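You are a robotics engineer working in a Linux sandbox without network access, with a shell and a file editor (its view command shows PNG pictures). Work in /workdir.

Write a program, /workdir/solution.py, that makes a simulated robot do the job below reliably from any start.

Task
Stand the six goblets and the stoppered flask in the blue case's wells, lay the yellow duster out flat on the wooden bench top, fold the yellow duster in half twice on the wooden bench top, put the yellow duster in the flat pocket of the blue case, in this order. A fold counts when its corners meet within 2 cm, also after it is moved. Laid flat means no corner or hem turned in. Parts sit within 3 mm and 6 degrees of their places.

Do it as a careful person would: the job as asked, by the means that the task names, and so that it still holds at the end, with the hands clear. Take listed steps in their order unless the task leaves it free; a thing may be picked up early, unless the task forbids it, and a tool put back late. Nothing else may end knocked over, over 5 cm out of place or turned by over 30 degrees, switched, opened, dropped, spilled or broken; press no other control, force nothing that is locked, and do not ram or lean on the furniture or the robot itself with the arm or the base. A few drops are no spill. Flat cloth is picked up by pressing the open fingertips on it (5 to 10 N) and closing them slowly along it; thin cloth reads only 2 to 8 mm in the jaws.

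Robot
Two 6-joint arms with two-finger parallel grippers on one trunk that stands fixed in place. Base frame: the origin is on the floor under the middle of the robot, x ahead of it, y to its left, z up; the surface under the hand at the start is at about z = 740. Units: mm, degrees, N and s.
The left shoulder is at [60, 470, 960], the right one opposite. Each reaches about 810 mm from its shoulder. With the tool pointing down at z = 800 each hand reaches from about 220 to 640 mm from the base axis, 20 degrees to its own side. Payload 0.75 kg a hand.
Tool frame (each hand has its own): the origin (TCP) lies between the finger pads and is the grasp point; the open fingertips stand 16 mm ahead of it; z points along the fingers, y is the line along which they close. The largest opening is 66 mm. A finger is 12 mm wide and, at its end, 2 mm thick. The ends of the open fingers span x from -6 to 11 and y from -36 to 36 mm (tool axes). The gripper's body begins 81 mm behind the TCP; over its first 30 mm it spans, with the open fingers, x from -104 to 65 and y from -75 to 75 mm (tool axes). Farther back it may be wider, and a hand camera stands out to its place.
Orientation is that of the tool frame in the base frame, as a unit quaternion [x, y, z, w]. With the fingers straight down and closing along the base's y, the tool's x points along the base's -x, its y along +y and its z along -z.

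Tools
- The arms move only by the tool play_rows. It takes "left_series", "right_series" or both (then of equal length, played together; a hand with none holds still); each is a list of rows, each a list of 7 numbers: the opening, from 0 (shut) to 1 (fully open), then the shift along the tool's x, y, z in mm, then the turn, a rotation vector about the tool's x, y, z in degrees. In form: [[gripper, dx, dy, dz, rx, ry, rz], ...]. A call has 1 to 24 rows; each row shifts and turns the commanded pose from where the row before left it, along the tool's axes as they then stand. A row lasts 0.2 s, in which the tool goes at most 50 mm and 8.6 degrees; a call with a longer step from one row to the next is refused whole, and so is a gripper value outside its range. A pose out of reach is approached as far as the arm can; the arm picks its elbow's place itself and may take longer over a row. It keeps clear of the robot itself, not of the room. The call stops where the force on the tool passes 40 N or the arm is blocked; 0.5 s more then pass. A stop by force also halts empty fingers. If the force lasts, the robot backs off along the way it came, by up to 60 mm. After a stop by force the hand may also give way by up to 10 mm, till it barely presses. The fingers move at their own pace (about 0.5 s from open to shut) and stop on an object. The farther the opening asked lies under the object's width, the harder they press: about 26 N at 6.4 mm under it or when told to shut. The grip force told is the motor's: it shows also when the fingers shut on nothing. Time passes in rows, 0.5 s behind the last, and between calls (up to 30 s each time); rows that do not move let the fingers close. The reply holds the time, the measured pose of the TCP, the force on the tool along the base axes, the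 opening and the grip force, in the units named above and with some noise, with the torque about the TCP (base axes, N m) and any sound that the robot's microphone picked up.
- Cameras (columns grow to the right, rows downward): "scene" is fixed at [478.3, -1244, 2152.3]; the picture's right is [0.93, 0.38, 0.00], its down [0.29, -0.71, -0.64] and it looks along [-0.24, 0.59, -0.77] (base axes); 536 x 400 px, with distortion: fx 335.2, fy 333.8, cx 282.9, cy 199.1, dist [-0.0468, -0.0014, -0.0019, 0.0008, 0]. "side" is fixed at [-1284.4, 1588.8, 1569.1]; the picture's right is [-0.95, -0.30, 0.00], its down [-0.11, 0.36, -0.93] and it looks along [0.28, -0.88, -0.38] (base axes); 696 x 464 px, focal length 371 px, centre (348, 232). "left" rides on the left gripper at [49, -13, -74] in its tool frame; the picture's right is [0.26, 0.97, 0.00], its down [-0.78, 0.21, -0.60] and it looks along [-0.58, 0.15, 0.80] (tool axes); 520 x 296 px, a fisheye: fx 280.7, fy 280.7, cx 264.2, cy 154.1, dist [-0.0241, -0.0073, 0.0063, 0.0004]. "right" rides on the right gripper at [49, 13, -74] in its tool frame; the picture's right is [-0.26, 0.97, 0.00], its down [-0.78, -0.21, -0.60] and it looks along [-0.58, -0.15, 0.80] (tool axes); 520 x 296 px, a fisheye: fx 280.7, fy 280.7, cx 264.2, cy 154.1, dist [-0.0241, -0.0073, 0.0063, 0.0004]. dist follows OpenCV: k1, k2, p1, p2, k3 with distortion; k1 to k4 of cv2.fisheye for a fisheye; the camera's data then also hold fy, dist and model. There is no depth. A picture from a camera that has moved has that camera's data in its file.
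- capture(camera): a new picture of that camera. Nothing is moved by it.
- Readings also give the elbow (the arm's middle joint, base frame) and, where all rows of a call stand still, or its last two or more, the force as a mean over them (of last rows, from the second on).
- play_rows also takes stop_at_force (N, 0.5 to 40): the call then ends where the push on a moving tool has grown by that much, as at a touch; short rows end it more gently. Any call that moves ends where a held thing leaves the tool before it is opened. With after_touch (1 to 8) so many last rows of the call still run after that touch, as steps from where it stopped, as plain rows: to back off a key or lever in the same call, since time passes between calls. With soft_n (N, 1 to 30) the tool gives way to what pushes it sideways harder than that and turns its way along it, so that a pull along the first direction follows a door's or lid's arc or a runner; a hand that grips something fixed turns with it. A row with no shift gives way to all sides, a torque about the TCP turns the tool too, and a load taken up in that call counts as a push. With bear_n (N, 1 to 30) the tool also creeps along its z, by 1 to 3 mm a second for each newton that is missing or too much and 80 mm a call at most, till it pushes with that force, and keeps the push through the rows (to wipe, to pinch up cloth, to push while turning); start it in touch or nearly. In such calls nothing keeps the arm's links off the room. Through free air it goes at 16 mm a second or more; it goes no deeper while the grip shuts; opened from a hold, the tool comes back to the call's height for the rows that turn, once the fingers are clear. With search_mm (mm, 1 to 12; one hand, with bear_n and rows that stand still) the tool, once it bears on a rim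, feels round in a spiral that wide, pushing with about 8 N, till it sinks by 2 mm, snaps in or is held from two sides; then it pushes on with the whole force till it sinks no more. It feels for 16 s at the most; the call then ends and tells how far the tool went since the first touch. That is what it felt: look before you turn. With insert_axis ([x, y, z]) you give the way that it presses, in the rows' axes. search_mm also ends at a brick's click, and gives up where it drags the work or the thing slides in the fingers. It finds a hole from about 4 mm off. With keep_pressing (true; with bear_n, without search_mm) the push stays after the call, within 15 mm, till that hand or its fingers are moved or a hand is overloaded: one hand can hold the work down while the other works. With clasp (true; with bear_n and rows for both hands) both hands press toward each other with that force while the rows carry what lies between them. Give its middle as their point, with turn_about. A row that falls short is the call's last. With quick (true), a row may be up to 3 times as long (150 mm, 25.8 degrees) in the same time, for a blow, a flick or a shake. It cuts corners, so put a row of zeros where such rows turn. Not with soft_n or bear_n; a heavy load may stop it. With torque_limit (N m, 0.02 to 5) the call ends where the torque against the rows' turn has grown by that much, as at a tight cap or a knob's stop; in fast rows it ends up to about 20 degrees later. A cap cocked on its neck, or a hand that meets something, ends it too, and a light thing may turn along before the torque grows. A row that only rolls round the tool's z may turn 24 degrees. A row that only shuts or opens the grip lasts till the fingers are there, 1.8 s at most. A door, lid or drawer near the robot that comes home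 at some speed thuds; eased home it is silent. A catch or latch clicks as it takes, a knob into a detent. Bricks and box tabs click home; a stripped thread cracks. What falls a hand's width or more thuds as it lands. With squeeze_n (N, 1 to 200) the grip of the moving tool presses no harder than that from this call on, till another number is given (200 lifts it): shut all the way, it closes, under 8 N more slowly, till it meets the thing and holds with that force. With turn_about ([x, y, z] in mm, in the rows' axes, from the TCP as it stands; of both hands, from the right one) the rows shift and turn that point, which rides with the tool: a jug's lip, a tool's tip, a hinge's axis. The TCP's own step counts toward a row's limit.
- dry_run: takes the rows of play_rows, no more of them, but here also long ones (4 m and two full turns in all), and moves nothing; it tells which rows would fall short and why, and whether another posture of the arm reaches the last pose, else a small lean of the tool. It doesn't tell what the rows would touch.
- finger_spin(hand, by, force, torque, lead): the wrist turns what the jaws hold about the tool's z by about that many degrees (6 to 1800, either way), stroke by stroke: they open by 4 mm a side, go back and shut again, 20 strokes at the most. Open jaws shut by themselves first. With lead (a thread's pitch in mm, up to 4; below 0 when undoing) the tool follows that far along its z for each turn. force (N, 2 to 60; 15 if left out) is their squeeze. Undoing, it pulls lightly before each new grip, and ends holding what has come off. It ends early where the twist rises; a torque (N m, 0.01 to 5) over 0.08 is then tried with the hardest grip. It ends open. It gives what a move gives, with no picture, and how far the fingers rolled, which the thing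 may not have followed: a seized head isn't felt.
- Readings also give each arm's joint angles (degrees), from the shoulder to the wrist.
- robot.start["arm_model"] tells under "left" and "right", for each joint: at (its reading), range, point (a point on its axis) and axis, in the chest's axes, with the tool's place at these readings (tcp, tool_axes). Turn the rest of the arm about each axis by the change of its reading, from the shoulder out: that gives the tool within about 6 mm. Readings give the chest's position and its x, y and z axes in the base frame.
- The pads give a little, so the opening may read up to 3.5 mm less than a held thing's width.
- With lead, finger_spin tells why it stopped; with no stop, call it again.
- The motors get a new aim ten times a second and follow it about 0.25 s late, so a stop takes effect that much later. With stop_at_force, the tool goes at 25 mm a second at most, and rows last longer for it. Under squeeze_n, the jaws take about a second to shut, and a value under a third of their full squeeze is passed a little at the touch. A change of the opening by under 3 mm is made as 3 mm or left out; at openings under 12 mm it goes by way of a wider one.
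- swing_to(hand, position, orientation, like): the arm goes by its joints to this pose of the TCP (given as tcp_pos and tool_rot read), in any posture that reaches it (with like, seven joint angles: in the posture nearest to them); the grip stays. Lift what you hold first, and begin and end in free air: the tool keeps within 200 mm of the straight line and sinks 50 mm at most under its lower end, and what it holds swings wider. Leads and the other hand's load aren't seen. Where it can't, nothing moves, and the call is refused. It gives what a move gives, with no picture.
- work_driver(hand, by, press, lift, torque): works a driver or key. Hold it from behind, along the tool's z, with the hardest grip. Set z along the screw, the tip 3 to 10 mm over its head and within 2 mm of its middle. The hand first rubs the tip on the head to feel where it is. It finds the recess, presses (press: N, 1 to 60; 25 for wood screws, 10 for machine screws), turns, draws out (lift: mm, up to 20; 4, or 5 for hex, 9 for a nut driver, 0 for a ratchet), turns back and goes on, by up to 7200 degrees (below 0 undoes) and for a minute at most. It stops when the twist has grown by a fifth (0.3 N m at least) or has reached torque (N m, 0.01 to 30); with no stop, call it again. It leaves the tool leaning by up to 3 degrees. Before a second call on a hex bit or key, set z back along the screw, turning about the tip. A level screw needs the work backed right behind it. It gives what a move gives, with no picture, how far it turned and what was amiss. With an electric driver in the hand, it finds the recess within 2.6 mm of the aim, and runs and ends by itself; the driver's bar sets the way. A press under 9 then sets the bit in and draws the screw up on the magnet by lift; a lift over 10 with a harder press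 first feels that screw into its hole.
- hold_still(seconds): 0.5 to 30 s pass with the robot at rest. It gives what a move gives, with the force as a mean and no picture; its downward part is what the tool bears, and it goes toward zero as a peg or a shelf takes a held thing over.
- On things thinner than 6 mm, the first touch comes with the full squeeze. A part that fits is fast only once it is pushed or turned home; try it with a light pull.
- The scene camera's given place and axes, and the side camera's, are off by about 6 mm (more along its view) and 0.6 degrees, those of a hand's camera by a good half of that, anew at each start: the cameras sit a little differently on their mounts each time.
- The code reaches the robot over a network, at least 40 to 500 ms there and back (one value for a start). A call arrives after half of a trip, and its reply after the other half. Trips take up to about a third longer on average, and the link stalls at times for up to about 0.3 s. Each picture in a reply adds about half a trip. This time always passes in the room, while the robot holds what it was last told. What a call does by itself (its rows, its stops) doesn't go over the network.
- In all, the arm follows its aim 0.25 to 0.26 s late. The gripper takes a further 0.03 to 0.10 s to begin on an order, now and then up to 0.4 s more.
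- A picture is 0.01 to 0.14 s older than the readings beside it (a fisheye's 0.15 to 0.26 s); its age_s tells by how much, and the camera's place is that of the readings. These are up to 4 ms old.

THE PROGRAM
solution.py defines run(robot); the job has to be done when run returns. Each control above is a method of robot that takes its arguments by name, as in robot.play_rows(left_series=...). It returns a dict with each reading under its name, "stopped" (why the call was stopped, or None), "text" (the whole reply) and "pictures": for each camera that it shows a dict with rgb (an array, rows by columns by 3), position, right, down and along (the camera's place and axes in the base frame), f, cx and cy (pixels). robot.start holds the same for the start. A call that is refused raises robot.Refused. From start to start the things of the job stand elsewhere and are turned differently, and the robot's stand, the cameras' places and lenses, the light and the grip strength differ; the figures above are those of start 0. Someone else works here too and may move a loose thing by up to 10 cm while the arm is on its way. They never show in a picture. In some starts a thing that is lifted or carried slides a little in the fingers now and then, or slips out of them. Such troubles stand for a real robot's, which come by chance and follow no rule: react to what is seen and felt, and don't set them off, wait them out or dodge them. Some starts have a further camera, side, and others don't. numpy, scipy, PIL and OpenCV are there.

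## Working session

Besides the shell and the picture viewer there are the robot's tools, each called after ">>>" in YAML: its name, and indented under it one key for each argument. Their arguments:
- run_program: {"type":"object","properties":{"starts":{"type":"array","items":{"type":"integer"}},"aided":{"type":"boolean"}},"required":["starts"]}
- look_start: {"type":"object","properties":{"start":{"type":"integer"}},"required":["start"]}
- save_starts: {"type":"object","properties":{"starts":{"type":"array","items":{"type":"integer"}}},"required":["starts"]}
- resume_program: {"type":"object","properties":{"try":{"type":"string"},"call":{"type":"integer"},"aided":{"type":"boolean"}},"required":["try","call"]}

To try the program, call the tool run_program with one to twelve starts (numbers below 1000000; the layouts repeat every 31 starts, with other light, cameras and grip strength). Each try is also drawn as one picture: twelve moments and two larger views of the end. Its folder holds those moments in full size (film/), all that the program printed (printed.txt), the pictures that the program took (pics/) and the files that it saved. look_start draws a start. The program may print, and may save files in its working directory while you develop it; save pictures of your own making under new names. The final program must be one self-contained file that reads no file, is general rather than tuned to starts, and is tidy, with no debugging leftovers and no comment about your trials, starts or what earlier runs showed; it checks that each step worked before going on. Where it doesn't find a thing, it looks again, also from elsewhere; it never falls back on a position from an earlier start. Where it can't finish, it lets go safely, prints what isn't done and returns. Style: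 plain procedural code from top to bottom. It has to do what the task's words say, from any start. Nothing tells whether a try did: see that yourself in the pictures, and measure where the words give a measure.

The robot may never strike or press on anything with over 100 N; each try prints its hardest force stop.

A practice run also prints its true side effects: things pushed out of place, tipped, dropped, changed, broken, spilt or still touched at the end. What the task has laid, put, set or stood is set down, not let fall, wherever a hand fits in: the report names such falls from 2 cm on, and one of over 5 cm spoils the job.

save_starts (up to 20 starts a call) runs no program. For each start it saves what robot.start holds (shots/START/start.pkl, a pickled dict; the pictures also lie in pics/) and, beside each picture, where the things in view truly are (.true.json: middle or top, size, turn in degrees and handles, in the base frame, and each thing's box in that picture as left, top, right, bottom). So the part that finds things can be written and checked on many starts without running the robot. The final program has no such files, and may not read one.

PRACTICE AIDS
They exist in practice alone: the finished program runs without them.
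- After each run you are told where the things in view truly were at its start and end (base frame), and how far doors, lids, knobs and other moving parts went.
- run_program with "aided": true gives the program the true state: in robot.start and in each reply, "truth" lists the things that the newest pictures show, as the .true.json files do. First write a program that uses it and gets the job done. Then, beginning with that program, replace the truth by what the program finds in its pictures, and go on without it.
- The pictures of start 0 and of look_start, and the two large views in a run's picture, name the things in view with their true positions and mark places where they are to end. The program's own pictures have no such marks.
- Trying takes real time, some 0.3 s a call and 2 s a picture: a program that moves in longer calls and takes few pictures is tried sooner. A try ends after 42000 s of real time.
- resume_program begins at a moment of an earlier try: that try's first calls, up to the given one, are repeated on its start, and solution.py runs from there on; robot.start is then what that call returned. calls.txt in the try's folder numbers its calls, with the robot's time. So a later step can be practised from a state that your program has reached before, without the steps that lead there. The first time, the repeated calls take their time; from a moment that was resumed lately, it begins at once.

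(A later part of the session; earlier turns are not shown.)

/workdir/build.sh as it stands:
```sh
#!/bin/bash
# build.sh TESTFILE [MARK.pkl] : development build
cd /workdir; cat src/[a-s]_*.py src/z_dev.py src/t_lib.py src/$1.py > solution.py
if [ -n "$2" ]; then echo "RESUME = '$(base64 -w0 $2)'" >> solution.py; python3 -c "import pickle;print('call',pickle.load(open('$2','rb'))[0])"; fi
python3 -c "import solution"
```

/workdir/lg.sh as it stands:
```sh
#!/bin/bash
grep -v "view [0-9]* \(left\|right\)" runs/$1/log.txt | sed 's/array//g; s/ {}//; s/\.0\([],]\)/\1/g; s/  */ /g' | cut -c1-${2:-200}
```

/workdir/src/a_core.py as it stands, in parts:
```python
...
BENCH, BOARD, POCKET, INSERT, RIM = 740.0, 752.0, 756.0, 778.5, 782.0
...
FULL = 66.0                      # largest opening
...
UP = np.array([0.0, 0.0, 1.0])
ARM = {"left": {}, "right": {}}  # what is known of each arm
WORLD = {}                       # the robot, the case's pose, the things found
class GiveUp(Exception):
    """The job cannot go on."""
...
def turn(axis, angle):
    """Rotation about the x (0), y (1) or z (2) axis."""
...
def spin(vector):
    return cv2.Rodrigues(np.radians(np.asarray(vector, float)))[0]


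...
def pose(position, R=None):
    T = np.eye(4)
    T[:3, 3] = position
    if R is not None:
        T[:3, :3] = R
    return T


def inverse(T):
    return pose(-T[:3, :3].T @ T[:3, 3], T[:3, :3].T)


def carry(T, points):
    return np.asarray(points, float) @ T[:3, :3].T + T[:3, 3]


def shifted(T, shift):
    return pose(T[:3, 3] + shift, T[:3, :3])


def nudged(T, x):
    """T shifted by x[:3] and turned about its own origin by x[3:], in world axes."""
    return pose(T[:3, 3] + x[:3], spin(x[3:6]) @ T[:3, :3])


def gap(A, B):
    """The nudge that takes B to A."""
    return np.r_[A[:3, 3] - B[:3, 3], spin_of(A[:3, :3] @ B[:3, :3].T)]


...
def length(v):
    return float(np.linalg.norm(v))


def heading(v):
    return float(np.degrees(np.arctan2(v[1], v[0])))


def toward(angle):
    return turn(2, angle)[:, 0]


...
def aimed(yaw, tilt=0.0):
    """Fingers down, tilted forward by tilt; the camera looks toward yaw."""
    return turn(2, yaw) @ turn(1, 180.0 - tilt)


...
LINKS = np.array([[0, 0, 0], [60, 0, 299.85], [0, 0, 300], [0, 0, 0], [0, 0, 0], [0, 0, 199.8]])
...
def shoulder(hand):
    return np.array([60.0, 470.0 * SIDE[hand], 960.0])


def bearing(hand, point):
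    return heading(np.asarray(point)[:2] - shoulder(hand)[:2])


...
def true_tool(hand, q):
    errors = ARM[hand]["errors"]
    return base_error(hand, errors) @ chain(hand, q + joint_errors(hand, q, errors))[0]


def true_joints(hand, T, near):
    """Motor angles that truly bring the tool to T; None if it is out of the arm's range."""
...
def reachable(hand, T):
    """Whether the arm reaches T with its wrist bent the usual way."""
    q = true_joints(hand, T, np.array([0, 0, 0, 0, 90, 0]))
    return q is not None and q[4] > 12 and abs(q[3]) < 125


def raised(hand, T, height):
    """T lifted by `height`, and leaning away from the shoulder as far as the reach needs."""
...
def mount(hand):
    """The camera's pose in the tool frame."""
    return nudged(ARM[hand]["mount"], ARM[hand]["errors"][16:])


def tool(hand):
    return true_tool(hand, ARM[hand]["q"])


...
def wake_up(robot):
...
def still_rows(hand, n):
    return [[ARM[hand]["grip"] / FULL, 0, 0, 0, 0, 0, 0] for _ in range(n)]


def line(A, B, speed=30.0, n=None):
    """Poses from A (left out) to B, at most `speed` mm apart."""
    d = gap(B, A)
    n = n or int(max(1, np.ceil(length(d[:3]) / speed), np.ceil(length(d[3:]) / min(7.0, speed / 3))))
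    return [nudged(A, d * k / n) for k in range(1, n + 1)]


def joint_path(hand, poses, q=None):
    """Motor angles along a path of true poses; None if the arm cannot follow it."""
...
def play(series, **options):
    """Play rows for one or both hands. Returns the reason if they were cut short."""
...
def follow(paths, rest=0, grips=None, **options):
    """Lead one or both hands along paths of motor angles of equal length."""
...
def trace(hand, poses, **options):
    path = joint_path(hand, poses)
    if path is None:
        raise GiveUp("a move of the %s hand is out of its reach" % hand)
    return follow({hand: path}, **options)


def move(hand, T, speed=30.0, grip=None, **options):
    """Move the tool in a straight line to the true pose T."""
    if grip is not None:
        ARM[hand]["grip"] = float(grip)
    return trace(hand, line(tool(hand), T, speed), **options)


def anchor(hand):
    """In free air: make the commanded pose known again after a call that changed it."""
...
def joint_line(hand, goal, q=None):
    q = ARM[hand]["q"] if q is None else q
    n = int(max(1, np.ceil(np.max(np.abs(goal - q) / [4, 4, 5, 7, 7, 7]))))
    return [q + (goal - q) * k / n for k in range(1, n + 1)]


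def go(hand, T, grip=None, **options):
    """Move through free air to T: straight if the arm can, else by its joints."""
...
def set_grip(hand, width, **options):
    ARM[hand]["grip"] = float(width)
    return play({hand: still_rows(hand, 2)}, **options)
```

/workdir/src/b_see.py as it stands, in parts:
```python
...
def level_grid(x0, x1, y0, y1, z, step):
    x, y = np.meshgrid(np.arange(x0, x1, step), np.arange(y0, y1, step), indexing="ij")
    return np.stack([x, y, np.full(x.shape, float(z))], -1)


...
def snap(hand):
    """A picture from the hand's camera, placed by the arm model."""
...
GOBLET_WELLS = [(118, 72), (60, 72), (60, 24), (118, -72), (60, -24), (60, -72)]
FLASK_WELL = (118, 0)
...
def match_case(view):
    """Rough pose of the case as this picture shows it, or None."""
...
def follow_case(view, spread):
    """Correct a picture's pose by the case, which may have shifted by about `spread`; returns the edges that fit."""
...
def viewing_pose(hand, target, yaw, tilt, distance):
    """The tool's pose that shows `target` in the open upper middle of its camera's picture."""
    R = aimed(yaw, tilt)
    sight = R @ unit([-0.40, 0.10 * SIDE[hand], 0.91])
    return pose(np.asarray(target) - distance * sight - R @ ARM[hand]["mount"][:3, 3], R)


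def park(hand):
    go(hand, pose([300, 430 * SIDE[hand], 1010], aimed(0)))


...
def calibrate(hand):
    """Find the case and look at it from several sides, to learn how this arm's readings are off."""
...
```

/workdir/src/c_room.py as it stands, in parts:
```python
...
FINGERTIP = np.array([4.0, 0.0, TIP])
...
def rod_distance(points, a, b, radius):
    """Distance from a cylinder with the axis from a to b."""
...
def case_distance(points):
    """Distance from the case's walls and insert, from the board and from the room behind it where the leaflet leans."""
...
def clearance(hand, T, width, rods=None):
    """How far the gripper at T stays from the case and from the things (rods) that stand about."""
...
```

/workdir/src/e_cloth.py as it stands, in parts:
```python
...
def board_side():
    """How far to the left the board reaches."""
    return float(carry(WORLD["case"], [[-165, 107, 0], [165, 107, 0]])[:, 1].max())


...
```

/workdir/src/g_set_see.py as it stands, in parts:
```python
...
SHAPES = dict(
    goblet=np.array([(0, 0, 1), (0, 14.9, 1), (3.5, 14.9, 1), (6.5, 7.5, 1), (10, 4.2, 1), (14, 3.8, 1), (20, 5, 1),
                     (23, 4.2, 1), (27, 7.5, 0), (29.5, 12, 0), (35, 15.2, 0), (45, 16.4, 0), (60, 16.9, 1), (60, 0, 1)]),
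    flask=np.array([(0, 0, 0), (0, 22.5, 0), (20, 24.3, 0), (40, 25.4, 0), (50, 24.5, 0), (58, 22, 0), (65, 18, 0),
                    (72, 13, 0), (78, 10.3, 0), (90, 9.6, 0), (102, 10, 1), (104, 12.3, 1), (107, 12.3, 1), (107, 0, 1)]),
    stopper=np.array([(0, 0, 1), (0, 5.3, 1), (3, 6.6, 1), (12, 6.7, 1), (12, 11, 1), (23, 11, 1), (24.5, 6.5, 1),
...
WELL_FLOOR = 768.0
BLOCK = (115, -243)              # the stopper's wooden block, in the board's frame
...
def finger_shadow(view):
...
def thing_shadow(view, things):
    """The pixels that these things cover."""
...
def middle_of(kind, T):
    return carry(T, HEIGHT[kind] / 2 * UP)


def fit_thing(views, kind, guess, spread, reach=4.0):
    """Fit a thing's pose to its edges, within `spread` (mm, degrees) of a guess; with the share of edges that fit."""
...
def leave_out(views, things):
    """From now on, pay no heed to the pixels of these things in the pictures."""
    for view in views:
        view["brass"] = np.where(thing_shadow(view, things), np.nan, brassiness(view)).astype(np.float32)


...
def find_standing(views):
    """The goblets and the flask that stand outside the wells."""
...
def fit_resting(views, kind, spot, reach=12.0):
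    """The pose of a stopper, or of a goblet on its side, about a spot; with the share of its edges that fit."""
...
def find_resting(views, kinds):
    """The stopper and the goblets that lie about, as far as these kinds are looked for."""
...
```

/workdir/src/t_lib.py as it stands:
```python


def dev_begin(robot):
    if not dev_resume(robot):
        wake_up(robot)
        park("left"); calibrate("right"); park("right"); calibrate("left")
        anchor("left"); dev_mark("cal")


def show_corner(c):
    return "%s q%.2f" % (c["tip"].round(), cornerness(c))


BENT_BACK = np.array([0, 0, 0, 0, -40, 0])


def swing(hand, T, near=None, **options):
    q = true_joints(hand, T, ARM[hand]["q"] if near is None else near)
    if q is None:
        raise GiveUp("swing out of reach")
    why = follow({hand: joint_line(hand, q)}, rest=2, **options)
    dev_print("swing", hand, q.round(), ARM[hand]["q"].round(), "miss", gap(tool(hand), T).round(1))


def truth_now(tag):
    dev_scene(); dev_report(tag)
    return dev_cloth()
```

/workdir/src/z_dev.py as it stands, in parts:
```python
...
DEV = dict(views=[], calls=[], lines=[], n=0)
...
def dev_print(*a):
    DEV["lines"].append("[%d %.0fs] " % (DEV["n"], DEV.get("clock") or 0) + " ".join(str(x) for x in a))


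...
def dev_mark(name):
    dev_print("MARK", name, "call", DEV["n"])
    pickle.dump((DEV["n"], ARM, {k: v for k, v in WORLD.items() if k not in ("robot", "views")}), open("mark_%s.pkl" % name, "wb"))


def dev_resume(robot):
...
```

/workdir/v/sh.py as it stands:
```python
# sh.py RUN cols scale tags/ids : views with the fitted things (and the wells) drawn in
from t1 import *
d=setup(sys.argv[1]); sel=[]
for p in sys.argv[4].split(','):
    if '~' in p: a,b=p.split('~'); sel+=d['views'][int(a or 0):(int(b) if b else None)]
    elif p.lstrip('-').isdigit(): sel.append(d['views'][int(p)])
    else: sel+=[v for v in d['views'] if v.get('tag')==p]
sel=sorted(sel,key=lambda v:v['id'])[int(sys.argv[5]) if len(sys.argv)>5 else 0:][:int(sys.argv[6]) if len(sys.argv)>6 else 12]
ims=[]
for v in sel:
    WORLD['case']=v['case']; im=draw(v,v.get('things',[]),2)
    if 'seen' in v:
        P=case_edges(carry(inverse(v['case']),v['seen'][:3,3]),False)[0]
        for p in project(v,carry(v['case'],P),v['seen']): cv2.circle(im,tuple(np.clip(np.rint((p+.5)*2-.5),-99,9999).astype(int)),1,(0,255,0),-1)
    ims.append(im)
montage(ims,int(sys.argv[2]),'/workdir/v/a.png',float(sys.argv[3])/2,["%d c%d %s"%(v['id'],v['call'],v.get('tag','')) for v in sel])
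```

```bash
cd /workdir && cp src/h_set.py v/h_set_old.py && sed -i 's/carry(WORLD\["case"\], \[\[-165, 107/carry(WORLD["board"], [[-165, 107/' src/e_cloth.py && cat >> src/g_set_see.py <<'E'


PLACES = [("goblet", well) for well in GOBLET_WELLS] + [("flask", FLASK_WELL)]
PLUGGED = pose(95 * UP)          # the stopper's pose in the flask's frame


def well_pose(well):
    return pose(carry(WORLD["case"], [*well, WELL_FLOOR]))


def found_at(views, kind, place, place_pose):
    """The thing that stands in a place or on its edge, if any; `home` tells whether it sits right."""
    T, share = max((fit_thing(views, kind, shifted(place_pose, height * UP), (2, 2, 2.5, 5, 5, 1), 5.0)
                    for height in (0, 10)), key=lambda fit: fit[1])
    off = length(middle_of(kind, T) - middle_of(kind, place_pose))
    home = off < 3 and T[:3, 2] @ place_pose[:3, 2] > np.cos(np.radians(6))
    dev_print("  place", place, round(share, 2), share > 0.2 and gap(T, place_pose).round(1), round(off, 1))  #DEV
    return [dict(kind=kind, T=T, share=share, place=place, home=home)] if share > 0.33 else []


def find_set(views):
    """All things of the set that these pictures show."""
    things = [thing for kind, well in PLACES for thing in found_at(views, kind, well, well_pose(well))]
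    for flask in [thing for thing in things if thing["kind"] == "flask"]:
        things += found_at(views, "stopper", "mouth", flask["T"] @ PLUGGED)
    leave_out(views, things)
    things += find_standing(views)
    kinds = [thing["kind"] for thing in things]
    missing = [kind for kind, count in (("goblet", 6), ("stopper", 1)) if kinds.count(kind) < count]
    return things + (find_resting(views, missing) if missing else [])
E
cat > src/h_set.py <<'E'


# ---------------------------------------------------------------- moving the goblets, the flask and its stopper

# For each kind: heights at which it is held, the point of the fingers that holds it, the opening before and after.
HOLDS = dict(goblet=((47, 52), (3, 0, 0), 54, 42), flask=((104,), (3, 0, 2), 50, 38), stopper=((19,), (4, 0, 11), 42, 32))
RODS = dict(goblet=[(0, 60, 17)], flask=[(0, 66, 25.5), (66, 107, 12.5)], stopper=[(0, 24, 11), (24, 39, 6)])
# A thing's way down to its place: aside, above, lean. The low edge of its foot enters a well first and finds the wall.
STRAIGHT = [(0, height, 0) for height in (26, 20, 15, 11, 8, 5, 2, 0, -2)]
WAYS_IN = dict(
    goblet=[(4.5, 30, 16), (4.5, 23, 16), (4.5, 17, 16), (4.5, 13, 16), (4.5, 10.5, 16), (3, 9.5, 16), (1, 8.5, 16),
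            (-1, 7, 16), (-1.5, 5, 13), (-1, 3, 9), (-0.5, 1.5, 5), (0, -0.5, 2), (0, -2, 0)],
    flask=[(4, 30, 9), (4, 23, 9), (4, 17, 9), (4, 13, 9), (4, 10.5, 9), (2.5, 9.5, 9), (1, 9, 9),
           (-0.5, 8, 8), (-1.5, 6.5, 6), (-1, 4.5, 3), (-0.5, 2, 1), (0, 0, 0), (0, -2, 0)],
    stopper=STRAIGHT)
ANY_TURN = range(-180, 180, 12)
USUAL = np.array([0, 0, 0, 0, 90, 0])


def rods_of(things):
    return [(carry(thing["T"], a * UP), carry(thing["T"], b * UP), radius)
            for thing in things for a, b, radius in RODS[thing["kind"]]]


def rods_about(things, but=None):
    """What stands in the way: the stopper's block and these things."""
    block = carry(WORLD["board"], [*BLOCK, BOARD])
    return [(block, block + 14 * UP, 19)] + rods_of([thing for thing in things if thing is not but])


def is_upright(T):
    return T[2, 2] > 0.9


def tidied(T):
    """The same pose of a thing; if it lies, with its y axis level."""
    return T if is_upright(T) else pose(T[:3, 3], turn(2, heading(T[:3, 2])) @ turn(1, np.degrees(np.arccos(T[2, 2]))))


def skin(kind):
    """Points on a thing, in its own frame."""
    ring = np.array([toward(a) for a in range(0, 360, 30)])
    return np.vstack([h * UP + r * ring for h, r, _ in SHAPES[kind][1::2]])


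def room_for(points, rods):
    return min(rod_distance(points, *rod).min() for rod in rods)


def grips_on(thing):
    """Ways to hold a thing: poses of the tool in its frame."""
    heights, pad = HOLDS[thing["kind"]][:2]
    angles = [(0, tilt) for tilt in range(0, 51, 5)]
    if not is_upright(thing["T"]):
        angles = [(yaw, tilt) for yaw in (0, 180) for tilt in range(-130, 131, 5)
                  if (thing["T"][:3, :3] @ aimed(yaw, tilt))[2, 2] < -0.6]
    return [pose(height * UP - aimed(*both) @ pad, aimed(*both)) for height in heights for both in angles]


def backed_off(T):
    """The pose from which the hand looks at what it is about to take at T."""
    return shifted(T, 22 * UP - 38 * T[:3, 2])


def ease(T):
    """From 0 down: how much the right arm is cramped or twisted at T."""
    if not reachable("right", T):
        return -np.inf
    q = true_joints("right", T, USUAL)
    wrist = T[:3, 3] - LINKS[5, 2] * T[:3, 2] - shoulder("right")
    return -max(250 - length(wrist[:2]), 0) / 15 - abs(q[3]) / 60 - abs(q[5]) / 60 - max(30 - q[4], 0) / 4


def best_turn(T, grip, turns, width, rods):
    """For a thing at T that may be turned on the spot: the merit of the best pose of the tool, and that pose."""
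    best = (-np.inf, None)
    for angle in turns:
        at = nudged(T, np.r_[0, 0, 0, angle * (T[:3, 2] if is_upright(T) else UP)]) @ grip
        poses = backed_off(at), shifted(at, 35 * UP), shifted(at, 5 * toward(bearing("right", at[:3, 3])) - 4 * UP)
        if ease(at) + 12 > best[0] and all(reachable("right", P) for P in poses):
            room = clearance("right", at, width, rods)
            if room > 2 and min(clearance("right", P, width, rods) for P in poses[:2]) > 3:
                best = max(best, (min(room, 12) + ease(at), at), key=lambda entry: entry[0])
    return best


def plan_transfer(candidates, goal, things):
    """Which of these things to bring to the goal, and how: (thing, grip, tool's pose to take it, its pose at the goal)."""
    best, placings = (-np.inf, None), {}
    for thing in candidates:
        _, _, before, after = HOLDS[thing["kind"]]
        rods = rods_about(things, thing)
        if room_for(carry(goal, skin(thing["kind"]))[-24:], rods) < 0:
            continue
        for grip in grips_on(thing):
            if grip.tobytes() not in placings:
                placings[grip.tobytes()] = best_turn(goal, grip, ANY_TURN, after, rods)
            merit, leave = placings[grip.tobytes()]
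            merit -= 5 * (1 + grip[2, 2]) + length((thing["T"] - goal)[:2, 3]) / 200 + 20 * (thing["share"] < 0.5)
            if merit + 12 > best[0]:
                more, at = best_turn(thing["T"], grip, ANY_TURN if is_upright(thing["T"]) else [0], before, rods)
                if merit + more > best[0]:
                    best = (merit + more, (thing, grip, at, leave @ inverse(grip)))
    dev_print("plan", round(best[0], 1), best[1] and [best[1][0]["kind"]] + [(T[:3, 3].round(), round(heading(T[:2, 1]) - 90), round(np.degrees(np.arccos(-T[2, 2])))) for T in (best[1][2], best[1][3] @ best[1][1])])  #DEV
    return best[1]


def free_places(kind, things):
    """Poses on free felt for a thing that needs another grip: a goblet standing, the stopper lying level."""
    spots = carry(WORLD["board"], level_grid(-90, 100, -260, -160, BOARD, 30.0).reshape(-1, 3))
    rods = rods_about(things)
    spots = sorted(spots, key=lambda spot: -min(room_for(spot[None] + 10 * UP, rods), 90) + 0.1 * abs(spot[0] - 450))
    return [pose(spot + 11 * UP, turn(1, 90)) @ pose(-19 * UP) if kind == "stopper" else pose(spot) for spot in spots[:4]]


def next_job(things):
    """The next transfer and the thing's way down at its end; None if there is none."""
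    home = {thing["place"]: thing["T"] for thing in things if thing.get("home")}
    goals = [(kind, well_pose(well)) for kind, well in PLACES if well not in home]
    if FLASK_WELL in home and "mouth" not in home:
        goals.append(("stopper", pose(carry(home[FLASK_WELL], PLUGGED[:3, 3]))))
    for kind, goal in goals:
        loose = [dict(thing, T=tidied(thing["T"])) for thing in things if thing["kind"] == kind and not thing.get("home")]
        scene = loose + [thing for thing in things if thing["kind"] != kind or thing.get("home")]
        lying = [thing for thing in loose if not is_upright(thing["T"])]
        for candidates, T, way in [(loose, goal, WAYS_IN[kind])] + [(lying, T, STRAIGHT) for T in free_places(kind, things)]:
            plan = plan_transfer(candidates, T, scene) if candidates else None
            if plan:
                return (*plan, way, [thing for thing in scene if thing is not plan[0]])
    return None


def travel(T, rods, load=None):
    """Bring the right hand to T: up, across and down, as low as it and its load stay clear."""
    anchor("right")
    start, width = tool("right"), max(ARM["right"]["width"], ARM["right"]["grip"])
    goal = true_joints("right", T, USUAL)

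    def room(q):
        P = true_tool("right", q)
        points = carry(P, np.vstack([FINGERTIP] + ([] if load is None else [load])))
        return min(clearance("right", P, width, rods), case_distance(points).min(), points[:, 2].min() - BENCH,
                   room_for(points, rods))

    lowest = min(start[2, 3], T[2, 3])
    for height in lowest + np.array([0, 20, 35, 50, 65, 80, 100, 125, 150, 180, 220]) if goal is not None else ():
        first, last = (raised("right", P, height - P[2, 3]) if height > P[2, 3] else P for P in (start, T))
        up = joint_path("right", line(start, first, 16))
        down = joint_path("right", [T] + line(T, last, 16), goal)
        if up is None or down is None:
            continue
        across = joint_path("right", line(first, last, 26), up[-1])
        if across is None or np.abs(across[-1] - down[-1]).max() > 1:
            across = joint_line("right", down[-1], up[-1])
        if min(room(q) for q in up[-1:] + across) > 7 and min(room(q) for q in up[1:] + down[2:] + up[-1:]) > 1:
            dev_print("travel at", round(height), "rows", len(up), len(across), len(down))  #DEV
            return follow({"right": up * (first is not start) + across + down[-2::-1] * (last is not T)}, rest=1)
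    raise GiveUp("the right hand finds no clear way")


SET_VIEWS = [(60, -40, 25, 300), (70, -215, 55, 330), (-20, -190, 0, 370)]


def survey_set():
    """Look over case and board; returns the things found."""
    views = []
    for x, y, yaw, distance in SET_VIEWS:
        spot = carry(WORLD["board"], [x, y, RIM])
        poses = [viewing_pose("right", spot, yaw, tilt, distance) for tilt in range(-15, 45, 5)]
        T = next((T for T in poses if ease(T) > -4), poses[-1])
        ARM["right"]["grip"] = FULL
        if views:
            go("right", T, rest=2)
        else:
            travel(T, WORLD.get("rods") or rods_about([]))
        views.append(snap("right"))
        views[-1]["tag"] = "set"  #DEV
        if follow_case(views[-1], 2.0 if len(views) == 1 else 0.3) < 40 and len(views) == 1:
            known, seen = WORLD["case"], match_case(views[0])
            WORLD["case"] = known if seen is None else seen
            if follow_case(views[0], 6.0) < 40:
                WORLD["case"] = known
    things = find_set(views)
    WORLD["rods"] = rods_about(things)
    for view in views: view["things"] = things  #DEV
    return things


def look_closely(thing, at, others):
    """Look at a thing from just before the pose `at`; returns its pose, or None if it is not there."""
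    kind = thing["kind"]
    ARM["right"]["grip"] = HOLDS[kind][2]
    travel(backed_off(at), rods_about(others + [thing]))
    play({"right": still_rows("right", 1)})
    view = snap("right")
    eye = view["T"][:3, 3]
    leave_out([view], [other for other in others if length(other["T"][:3, 3] - eye) < length(thing["T"][:3, 3] - eye)])
    if kind == "stopper" and "place" not in thing or not is_upright(thing["T"]):
        T, share = fit_resting([view], kind, carry(thing["T"], (19 if kind == "stopper" else 8) * UP), 7.0)
    else:
        T, share = fit_thing([view], kind, thing["T"], (5, 5, 1, 0.5, 0.5, 0.5), 6.0)
    dev_print("take", kind, T is not None and gap(T, thing["T"]).round(1), round(share, 2)); view["things"] = [dict(kind=kind, T=T)] * (T is not None); view["tag"] = "take"  #DEV
    return tidied(T) if share > 0.4 else None


def take(kind, T, at, planned):
    """Close the fingers at `at` on the thing at T; returns the pose of the tool in its frame, or None."""
    why = move("right", at, speed=12, rest=1)
    if length(gap(tool("right"), at)[:3]) > 1.5 and not why:
        why = move("right", at, rest=1)
    dev_print(" at", gap(tool("right"), at).round(1))  #DEV
    if why or length(gap(tool("right"), at)[:3]) > 5:
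        return None
    held = inverse(tool("right")) @ T
    held[1, 3] -= carry(held, HOLDS[kind][0][0] * UP)[1]
    set_grip("right", 0)
    dev_print(" shut", ARM["right"]["width"], gap(tool("right"), at).round(1))  #DEV
    grip = inverse(held)
    return pose([0, 0, 0], turn(2, heading(planned[:2, 1]) - heading(grip[:2, 1]))) @ grip if holding() else None


def holding():
    return ARM["right"]["width"] > 12


def see_held(kind, grip, others):
    """Look at the held thing; returns the picture and the grip as it is now, None if it does not show."""
    view = snap("right")
    hand = view["T"] @ inverse(mount("right"))
    T, share = fit_thing([view], kind, hand @ inverse(grip), (2, 2, 3, 4, 4, 1), 5.0)
    view["hidden"] = thing_shadow(view, others + [dict(kind=kind, T=T)]) | finger_shadow(view)
    dev_print("held", gap(T, hand @ inverse(grip)).round(1), round(share, 2)); view["things"] = [dict(kind=kind, T=T)]; view["tag"] = "held"  #DEV
    leave_out([view], [dict(kind=kind, T=T)])
    return view, inverse(T) @ hand if share > 0.3 else None


def way_down(goal, grip, way, side):
    """The tool's poses that lead a held thing to its goal, leaning toward `side` on the way."""
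    return [pose(goal[:3, 3] - aside * toward(side) + height * UP, spin(lean * toward(side + 90)) @ goal[:3, :3]) @ grip
            for aside, height, lean in way]


def best_side(kind, goal, grip, way, rods):
    """The side toward which a thing leans best; if all is equal, toward the camera."""
    def merit(side):
        poses = way_down(goal, grip, way, side)[:8:3]
        room = min(min(clearance("right", P, HOLDS[kind][3] - 8, rods), room_for(carry(P @ inverse(grip), skin(kind)), rods))
                   for P in poses)
        return min(room, 10) + min(ease(P) for P in poses) + 2 * toward(side) @ (goal @ grip)[:3, 0]
    return max(range(0, 360, 15), key=merit)


def put_down(kind, grip, goal, way, others):
    """Bring the held thing to its goal and let go of it once it is down."""
    rods, side = rods_about(others), best_side(kind, goal, grip, way, rods_about(others))
    travel(way_down(goal, grip, way, side)[0], rods, carry(inverse(grip), skin(kind)))
    for along, across in ((0, 0), (0, 0), (-1.5, 0), (0, 2), (0, -2), (2, 0)):
        if not holding():
            return
        view, seen = see_held(kind, grip, others)
        grip = grip if seen is None else seen
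        modelled, case = view["T"], WORLD["case"]
        if way is WAYS_IN["stopper"] and kind == "stopper" and goal[2, 3] > RIM:
            flask = next(other["T"] for other in others if other["kind"] == "flask")
            T, share = fit_thing([view], "flask", flask, (2, 2, 1, 0.5, 0.5, 0.5), 4.0)
            spot = carry(T if share > 0.3 else flask, PLUGGED[:3, 3])
            dev_print(" flask", gap(T, flask).round(1), round(share, 2)); view["things"].append(dict(kind="flask", T=T))  #DEV
        else:
            follow_case(view, 1.0)
            goal = WORLD["case"] @ inverse(case) @ goal if goal[2, 3] > BOARD + 12 else goal
            spot = carry(modelled @ inverse(view["T"]), goal[:3, 3])
            view["seen"] = view["T"]; view["T"] = modelled  #DEV
        aim = pose(spot + along * toward(side) + across * toward(side + 90), goal[:3, :3])
        poses = way_down(aim, grip, way, side)
        dev_print(" side", side, "aim", (spot - goal[:3, 3]).round(1), along, across)  #DEV
        why = trace("right", poses, rest=1)
        left = (tool("right") @ inverse(grip))[2, 3] - spot[2]
        dev_print(" down", ((tool("right") @ inverse(grip))[:3, 3] - spot) @ turn(2, side), ARM["right"]["force"], ARM["right"]["width"])  #DEV
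        if left < 3.5 and not why:
            break
        if why:
            move("right", raised("right", tool("right"), 10))
            anchor("right")
        move("right", poses[0], speed=8, rest=1)
    set_grip("right", HOLDS[kind][3])


def back_off():
    """Draw the right hand out from what it has put down or missed."""
    T = tool("right")
    move("right", backed_off(T) if reachable("right", backed_off(T)) else raised("right", T, 50), speed=14)


def stand_set():
    """Stand the goblets and the flask in their wells and the stopper in the flask."""
    things = survey_set()
    for _ in range(30):
        dev_mark("set%d" % _)  #DEV
        job = next_job(things)
        if job is None:
            break
        thing, planned, at, goal, way, others = job
        T = look_closely(thing, at, others)
        if T is not None and T[:3, 2] @ thing["T"][:3, 2] < 0.97:
            things = others + [dict(thing, T=T, share=1.0)]
            continue
        if T is not None:
            at = shifted(at, T[:3, 3] - thing["T"][:3, 3]) if is_upright(T) else T @ planned
            grip = take(thing["kind"], T, at, planned)
            if grip is not None:
                put_down(thing["kind"], grip, goal, way, others)
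                WORLD["rods"] = rods_about(others + [dict(thing, T=goal)])
            if not holding() or grip is None:
                set_grip("right", HOLDS[thing["kind"]][2])
            back_off()
        things = survey_set()
    dev_print("END", [(t["kind"], t.get("home")) for t in things])  #DEV
E
cat > src/t_set.py <<'E'
def main(robot):
    if not dev_resume(robot):
        wake_up(robot)
        park("left"); calibrate("right"); dev_mark("calr")
    stand_set()
E
./build.sh t_set
```

```text
(no output)
```

>>> run_program:
  starts: [2,19]
  aided: true

```text
start 2: the program ran to its end; ended at 265 s after 146 calls; force stops 0; side effects: ss goblet0 is still touched; picture: runs/035_start2/film.png
truly, at the start (base frame, mm): small goblet middle [305.0, -217.0, 782.0], turned -112.0 degrees; small goblet middle [479.0, -200.0, 782.0], turned -168.0 degrees; small goblet middle [372.0, -164.0, 782.0], turned -90.0 degrees; small goblet middle [386.0, -233.0, 782.0], turned 71.0 degrees; small goblet middle [505.0, -263.0, 782.0], turned -132.0 degrees; small goblet middle [431.0, -289.0, 782.0], turned -109.0 degrees; engraved flask middle [569.0, -190.0, 805.0], turned -136.0 degrees; flask stopper middle [563.0, -327.0, 751.0], turned -158.0 degrees; yellow duster middle [533.0, 387.0, 755.0], its own corners [[471.0, 319.0, 741.0], [438.0, 377.0, 758.0], [609.0, 474.0, 741.0], [569.0, 309.0, 748.0]], 31% lying open; wooden bench top top [630.0, 110.0, 740.0], turned 90.0 degrees; flat pocket of the blue case top [385.0, -17.0, 756.0], turned 90.0 degrees; goblet set board middle [445.0, -110.0, 753.0], turned -90.0 degrees; blue presentation case middle [445.0, -17.0, 767.0], turned -90.0 degrees
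truly, at the end (base frame, mm): small goblet middle [561.0, 51.0, 824.0], turned 37.0 degrees; small goblet middle [583.0, 75.0, 794.0], turned -57.0 degrees; small goblet middle [530.0, 132.0, 770.0], turned -51.0 degrees; small goblet middle [504.0, 55.0, 798.0], turned 175.0 degrees; small goblet middle [539.0, 108.0, 757.0], turned 90.0 degrees; small goblet middle [642.0, 103.0, 757.0], turned -43.0 degrees; engraved flask middle [569.0, -190.0, 805.0], turned -136.0 degrees; flask stopper middle [563.0, -327.0, 751.0], turned -159.0 degrees; yellow duster middle [533.0, 387.0, 755.0], its own corners [[471.0, 319.0, 741.0], [438.0, 377.0, 758.0], [609.0, 474.0, 741.0], [569.0, 309.0, 748.0]], 31% lying open; wooden bench top top [630.0, 110.0, 740.0], turned 90.0 degrees; flat pocket of the blue case top [383.0, -19.0, 756.0], turned 90.0 degrees; blue presentation case middle [444.0, -18.0, 767.0], turned -90.0 degrees; goblet set board middle [445.0, -110.0, 753.0], turned -90.0 degrees; goblet set leaflet middle [811.0, -41.0, 873.0], turned -90.0 degrees
raceback (most recent call last):
  File "solution.py", line 2079, in run
    main(Spy(robot))
    ~~~~^^^^^^^^^^^^
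  File "solution.py", line 2145, in main
    stand_set()
    ~~~~~~~~~^^
  File "solution.py", line 1978, in stand_set
    put_down(thing["kind"], grip, goal, way, others)
    ~~~~~~~~^^^^^^^^^^^^^^^^^^^^^^^^^^^^^^^^^^^^^^^^
  File "solution.py", line 1943, in put_down
    why = trace("right", poses, rest=1)
  File "solution.py", line 369, in trace
    raise GiveUp("a move of the %s hand is out of its reach" % hand)
<run_path>.GiveUp: a move of the right hand is out of its reach

start 19: the program ran to its end; ended at 828 s after 312 calls; force stops 0; side effects: ss goblet1 is still touched; ss goblet3 is still touched; picture: runs/035_start19/film.png
truly, at the start (base frame, mm): small goblet middle [320.0, -275.0, 782.0], turned -90.0 degrees; small goblet middle [320.0, -360.0, 782.0], turned -90.0 degrees; small goblet middle [384.0, -306.0, 782.0], turned -37.0 degrees; small goblet middle [390.0, -360.0, 782.0], turned -90.0 degrees; small goblet middle [460.0, -275.0, 782.0], turned -90.0 degrees; small goblet middle [484.0, -383.0, 782.0], turned -72.0 degrees; engraved flask middle [555.0, -275.0, 805.0], turned -90.0 degrees; yellow duster middle [553.0, 290.0, 758.0], its own corners [[478.0, 210.0, 741.0], [478.0, 306.0, 748.0], [635.0, 355.0, 741.0], [568.0, 200.0, 741.0]], 28% lying open; wooden bench top top [630.0, 10.0, 740.0], turned 90.0 degrees; flat pocket of the blue case top [385.0, -117.0, 756.0], turned 90.0 degrees; goblet set board middle [445.0, -210.0, 753.0], turned -90.0 degrees; blue presentation case middle [445.0, -117.0, 767.0], turned -90.0 degrees
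truly, at the end (base frame, mm): small goblet middle [475.0, 68.0, 757.0], turned 12.0 degrees; small goblet middle [497.0, -94.0, 798.0], turned -52.0 degrees; small goblet middle [462.0, -290.0, 769.0], turned 153.0 degrees; small goblet middle [539.0, -117.0, 789.0], turned -73.0 degrees; small goblet middle [552.0, -43.0, 798.0], turned -116.0 degrees; small goblet middle [518.0, 48.0, 770.0], turned 5.0 degrees; engraved flask middle [575.0, -146.0, 803.0], turned -55.0 degrees; flask stopper middle [562.0, -405.0, 771.0], turned 35.0 degrees; yellow duster middle [553.0, 290.0, 758.0], its own corners [[478.0, 210.0, 741.0], [478.0, 306.0, 748.0], [635.0, 355.0, 741.0], [568.0, 200.0, 741.0]], 28% lying open; wooden bench top top [630.0, 10.0, 740.0], turned 90.0 degrees; flat pocket of the blue case top [377.0, -125.0, 756.0], turned 93.0 degrees; blue presentation case middle [437.0, -122.0, 767.0], turned -87.0 degrees; goblet set board middle [445.0, -210.0, 753.0], turned -90.0 degrees; goblet set leaflet middle [794.0, -199.0, 873.0], turned -92.0 degrees
^^^^^
  File "solution.py", line 2145, in main
    stand_set()
    ~~~~~~~~~^^
  File "solution.py", line 1978, in stand_set
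    put_down(thing["kind"], grip, goal, way, others)
    ~~~~~~~~^^^^^^^^^^^^^^^^^^^^^^^^^^^^^^^^^^^^^^^^
  File "solution.py", line 1923, in put_down
    travel(way_down(goal, grip, way, side)[0], rods, carry(inverse(grip), skin(kind)))
    ~~~~~~^^^^^^^^^^^^^^^^^^^^^^^^^^^^^^^^^^^^^^^^^^^^^^^^^^^^^^^^^^^^^^^^^^^^^^^^^^^^
  File "solution.py", line 1825, in travel
    raise GiveUp("the right hand finds no clear way")
<run_path>.GiveUp: the right hand finds no clear way
```

```bash
cd /workdir && ./lg.sh 035_start2 150 | grep -v "goblet \[.*\] \[\|flask \[.*\] \[\|resting\|False" | head -70
```

```text
[17 21s] MARK calr call 17
[17 21s] travel at 981 rows 1 4 2
[19 23s] case 7 fits 230 moved [-0. -0.1 0. ] camera [ 0. 0. 0.1 -0. -0. -0. ]
[21 25s] case 8 fits 219 moved [-0.1 -0.2 -0. ] camera [ 0.3 0.6 -0.4 -0.1 -0.1 0. ]
[23 28s] case 9 fits 150 moved [-0.2 -0.2 -0. ] camera [ 0.3 -0.1 -0.5 -0.1 -0. -0. ]
[23 28s] MARK set0 call 23
[23 28s] plan 16.2 ['goblet', (([ 485., -205., 806.]), -72, 50), (([570., 54., 822.]), 36, 50)]
[23 28s] travel at 853 rows 1 14 2
[26 35s] take goblet [-1.1 -0.8 0.1 0.1 0. -0. ] 0.73
[28 38s] at [-0.7 -0. -2.9 -0. 0.2 -0.2]
[29 40s] shut 31.5 [-0.2 -0.2 -2.2 -0. 0.1 -0.2]
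[29 40s] travel at 839 rows 3 16 2
[31 45s] held [-0.1 -0.1 -0.8 -1. 1. -0. ] 0.45
[31 45s] case 11 fits 0 moved [-0.2 -0.2 -0. ] camera [0. 0. 0. 0. 0. 0.]
[31 45s] side 135 aim [ 0. -0. -0.] 0 0
[32 49s] down [-0.1 0.5 0.2] [ 9.2 12.7 -5.6] 31.5
[34 52s] travel at 863 rows 1 8 2
[36 55s] case 12 fits 209 moved [-0. 0. 0.] camera [-0. -0. 0.2 0. -0. -0. ]
[38 57s] case 13 fits 207 moved [-0.1 -0.1 0. ] camera [ 0.3 0.5 -0.4 -0.1 -0.1 -0. ]
[40 60s] case 14 fits 151 moved [-0.2 -0.1 0. ] camera [ 0.3 -0.1 -0.3 -0.1 -0.1 -0. ]
[40 60s] place (118, 72) 0.58 [-0.5 -0.8 -0.5 -2.2 -0.7 -0. ] 1.1
[40 60s] MARK set1 call 40
[40 60s] plan 19.1 ['goblet', (([ 379., -167., 806.]), -48, 35), (([512., 55., 822.]), 48, 35)]
[40 60s] travel at 859 rows 1 10 2
[43 67s] take goblet [-1.4 -1.1 0. -0.1 0.2 -0. ] 0.83
[45 70s] at [ 0.8 3.2 0.7 0.2 -0.3 0.2]
[46 71s] shut 32.0 [ 1.1 3.5 1.2 0.3 -0.4 0.2]
[46 71s] travel at 857 rows 4 14 2
[48 76s] held [ 1.1 1.1 -0.1 -1. 0.2 -0. ] 0.62
[48 76s] case 16 fits 41 moved [-0. -0.4 0.1] camera [-0.1 0.1 -0.5 0.1 0. -0. ]
[48 76s] side 165 aim [ 0.1 -0.2 0.5] 0 0
[49 80s] down [ 0.4 -0.7 -0.7] [-16.5 -16.9 4.3] 32.0
[51 84s] travel at 873 rows 1 7 2
[53 86s] case 17 fits 211 moved [-0.6 -0.5 0.2] camera [ 0.1 0. 0. 0. -0.1 -0. ]
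[55 88s] case 18 fits 205 moved [-0.7 -0.6 0.2] camera [ 0.3 0.7 -0.4 -0. -0.1 -0.1]
[57 91s] case 19 fits 148 moved [-0.8 -0.6 0.2] camera [ 0.2 0. -0.5 -0.1 -0. -0. ]
[57 91s] place (118, 72) 0.59 [-0.6 -0.4 -0.2 -0.4 -1.1 -0. ] 1.2
[57 91s] MARK set2 call 57
[57 91s] plan 19.0 ['goblet', (([ 513., -266., 806.]), -12, 35), (([512., 54., 822.]), 48, 35)]
[57 91s] travel at 859 rows 1 9 2
[60 98s] take goblet [-1.3 -0.2 -0.6 0.2 0.3 -0. ] 0.78
[62 101s] at [ 2.2 1.5 1.1 0.1 -0.2 0.1]
[63 103s] shut 31.7 [ 0.9 0.3 0.5 0.2 -0.4 -0.1]
[63 103s] travel at 856 rows 4 13 2
[65 108s] held [0.5 1.9 0.3 1.3 0.3 0. ] 0.63
[65 108s] case 21 fits 30 moved [-0.4 -1.1 0.2] camera [-0.1 0.2 -0.3 0. 0. -0. ]
[65 108s] side 165 aim [ 0.2 -0.2 0.3] 0 0
[66 112s] down [-12.4 -4.1 17.2] [-11.1 -13.8 11.1] 31.7
[68 114s] held [-1. -2.7 -0.8 -2.4 1.5 -0. ] 0.11
[68 114s] case 22 fits 30 moved [ 0.2 -1.2 0.3] camera [-0.2 0. -0.1 0. 0. -0. ]
[68 114s] side 165 aim [ 0.2 -0. 0.1] 0 0
[69 118s] down [-7.2 -8.5 17.6] [-11.2 -13.4 12.4] 31.7
[71 120s] held [ 0.3 -2. -0.6 -1.4 0.4 -0. ] 0.08
[71 120s] case 23 fits 32 moved [ 0.3 -0.9 0.2] camera [-0. -0.1 -0.3 -0. -0. 0. ]
[71 120s] side 165 aim [-0. 0.1 0.2] -1.5 0
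[72 123s] down [-4.1 -4.6 5.8] [-11.9 -13.9 8.1] 31.7
[74 126s] held [ 0.4 -2.4 -0.4 -2.2 0.1 -0. ] 0.06
[74 126s] case 24 fits 32 moved [ 0.5 -0.9 0.2] camera [-0.1 0. -0.3 0. -0. 0. ]
[74 126s] side 165 aim [ 0. -0.1 0.2] 0 2
[75 129s] down [-6.3 -0.4 5.8] [-11.3 -13.1 9.4] 31.7
[77 131s] held [-0.2 -3. -0.6 -1.8 1.7 -0. ] 0.09
[77 131s] case 25 fits 33 moved [ 0.6 -0.9 0.2] camera [-0. -0. -0.3 0. -0. -0. ]
[77 131s] side 165 aim [-0. -0. 0.2] 0 -2
[78 135s] down [-1.5 -4.6 1.5] [-11.1 -14.4 5.7] 31.7
[80 139s] travel at 876 rows 1 7 2
[82 141s] case 26 fits 212 moved [-0.7 -0.5 0.2] camera [ 0.1 -0. 0.2 -0. -0.1 -0. ]
[84 144s] case 27 fits 208 moved [-0.8 -0.6 0.2] camera [ 0.3 0.5 -0.4 -0.1 -0.1 -0. ]
[86 146s] case 28 fits 149 moved [-0.9 -0.6 0.2] camera [ 0.3 -0.1 -0.2 -0.1 -0.1 -0. ]
[86 146s] place (118, 72) 0.59 [-0.1 -0.2 -0.8 -0.1 -1.2 0. ] 1.0
[86 146s] MARK set3 call 86
```

```bash
cd /workdir && ./lg.sh 035_start19 150 | grep -v "goblet \[.*\] \[\|flask \[.*\] \[\|resting\|False\|case [0-9]" | head -70
```

```text
[17 22s] MARK calr call 17
[17 22s] travel at 990 rows 1 5 2
[23 30s] MARK set0 call 23
[23 30s] plan 20.2 ['goblet', (([ 459., -264., 805.]), 72, 25), (([559., -33., 821.]), 48, 25)]
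[23 30s] travel at 862 rows 1 12 2
[26 40s] take goblet [0. 0. 0. 0. 0. 0.] 0.0
[26 40s] travel at 861 rows 1 9 2
[32 48s] MARK set1 call 32
[32 48s] plan 20.1 ['goblet', (([ 505., -328., 805.]), 60, 25), (([559., -33., 821.]), 48, 25)]
[32 48s] travel at 862 rows 1 11 2
[35 57s] take goblet [-0.5 0.1 0.6 -0.2 -0.1 0. ] 0.96
[37 61s] at [ 1.6 0.9 0.1 -0. -0.2 -0. ]
[38 62s] shut 31.9 [ 1.3 2.3 0.7 0.2 -0.2 0.2]
[38 62s] travel at 887 rows 5 12 4
[40 67s] held [ 1.5 1.2 -0.2 0.4 0.2 0. ] 0.71
[40 67s] side 270 aim [ 0. -0. -0.] 0 0
[41 71s] down [-0.7 0.5 0.3] [-17.3 -14.9 3.2] 31.9
[43 75s] travel at 879 rows 1 7 2
[49 83s] place (118, 72) 0.56 [-0.2 0.4 -2.2 -0.8 1. -0. ] 2.4
[49 83s] MARK set2 call 49
[49 83s] plan 22.0 ['goblet', (([ 487., -374., 805.]), 12, 10), (([501., -35., 821.]), 48, 10)]
[49 83s] travel at 864 rows 1 10 2
[52 90s] take goblet [ 0.8 0.1 -0. -0.1 -0.5 0. ] 0.77
[53 92s] at [ 0.7 0.5 -0.5 -0.1 0.1 0.5]
[54 94s] shut 31.9 [ 1.3 0.4 -0.6 -0.1 -0.2 0.4]
[54 94s] travel at 839 rows 3 13 2
[56 98s] held [ 0.1 -0.2 0.7 0.2 0.2 0. ] 0.89
[56 98s] side 225 aim [-0.2 -0.1 0.3] 0 0
[57 102s] down [-1.3 -0.3 0.5] [-17.7 -16.6 2.8] 32.2
[59 105s] travel at 879 rows 1 7 2
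[65 113s] place (118, 72) 0.69 [-1.1 -1.3 -0.8 -1. 1.8 0. ] 1.2
[65 113s] MARK set3 call 65
[65 113s] plan 21.6 ['goblet', (([ 384., -297., 805.]), 60, 10), (([501., -36., 821.]), 48, 10)]
[65 113s] travel at 864 rows 1 10 2
[68 123s] take goblet [ 0.2 0.2 -0.1 0.2 -0.6 0. ] 0.82
[70 126s] at [ 1.2 -0.1 1.1 -0.2 -0.3 -0.1]
[71 128s] shut 31.9 [ 0.8 0.1 0.4 0.1 -0.3 0.4]
[71 128s] travel at 855 rows 4 11 2
[72 131s] stopped: stopped in row 8 (right hand): the held thing left the tool; the commanded pose is now the measured one
[75 135s] travel at 918 rows 1 6 2
[81 143s] place (118, 72) 0.69 [-1.3 -1.2 -1. -0.8 2.4 0. ] 1.3
[81 143s] MARK set4 call 81
[81 143s] plan 21.6 ['goblet', (([ 392., -352., 805.]), 24, 10), (([501., -36., 821.]), 48, 10)]
[81 143s] travel at 864 rows 1 9 2
[84 151s] take goblet [ 1.2 -0.1 0.3 0. -0.7 0. ] 0.93
[85 154s] at [0.3 0.2 0.7 0.1 0. 0.1]
[86 156s] shut 32.2 [ 0.8 -0.1 0.5 0.2 -0. 0.1]
[86 156s] travel at 840 rows 3 13 2
[88 160s] held [0.1 0.2 0.6 0.5 0.3 0. ] 0.79
[88 160s] side 225 aim [-0.2 0. 0.3] 0 0
[89 164s] down [-8.1 13. 17.8] [-11.2 -15. 14.4] 32.2
[91 166s] held [-5. -4.5 -2.1 -6.1 6.9 0. ] 0.54
[91 166s] side 225 aim [-0.1 0. 0.3] 0 0
[92 170s] down [-10. 7. 17.5] [ -9.1 -11.9 14.2] 31.9
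[94 172s] held [-3.4 -1.3 -2.1 -1.7 3.4 0. ] 0.17
[94 172s] side 225 aim [-0.1 0.3 0.2] -1.5 0
[95 176s] down [-7.2 -1.3 6.6] [-9.5 -8.6 9.1] 31.9
[97 178s] held [-0.3 -0.2 -3.3 -1.1 0.2 -0. ] 0.12
[97 178s] side 225 aim [-0.1 0.1 0.4] 0 2
[98 182s] down [-5.6 -0.3 6.7] [-8.5 -8.8 10.2] 31.9
[100 184s] held [ 0.3 -0.2 1.6 -0.5 0. -0. ] 0.06
[100 184s] side 225 aim [-0.1 0.1 0.3] 0 -2
[101 188s] down [-5.5 -1.9 5.2] [-9. -9. 10.6] 31.9
[103 190s] held [-0.8 2.1 2.1 2.3 1.8 0. ] 0.07
[103 190s] side 225 aim [-0.1 -0.1 0. ] 2 0
[104 194s] down [-2.9 0.5 3.7] [-8.1 -8.6 9.3] 31.9
[107 199s] travel at 905 rows 1 8 2
[113 207s] place (118, 72) 0.69 [-0.5 -0.9 -1.3 -1.1 1.2 0. ] 1.3
[113 207s] MARK set5 call 113
[113 207s] plan -inf None
```

```bash
cd /workdir && grep "place (60, 72)" runs/035_start2/log.txt | head -4;  grep "place (60, 72)" runs/035_start19/log.txt | head -5; cd v && python3 sh.py 035_start2 2 1.5 17~20,16
```

```text
[23 28s]   place (60, 72) 0.0 False 0.0
[40 60s]   place (60, 72) 0.0 False 0.0
[57 91s]   place (60, 72) 0.0 False 0.0
[86 146s]   place (60, 72) 0.0 False 0.0
[23 30s]   place (60, 72) 0.0 False 0.0
[32 48s]   place (60, 72) 0.0 False 0.0
[49 83s]   place (60, 72) 0.0 False 0.0
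[65 113s]   place (60, 72) 0.0 False 0.0
[81 143s]   place (60, 72) 0.0 False 0.0
```

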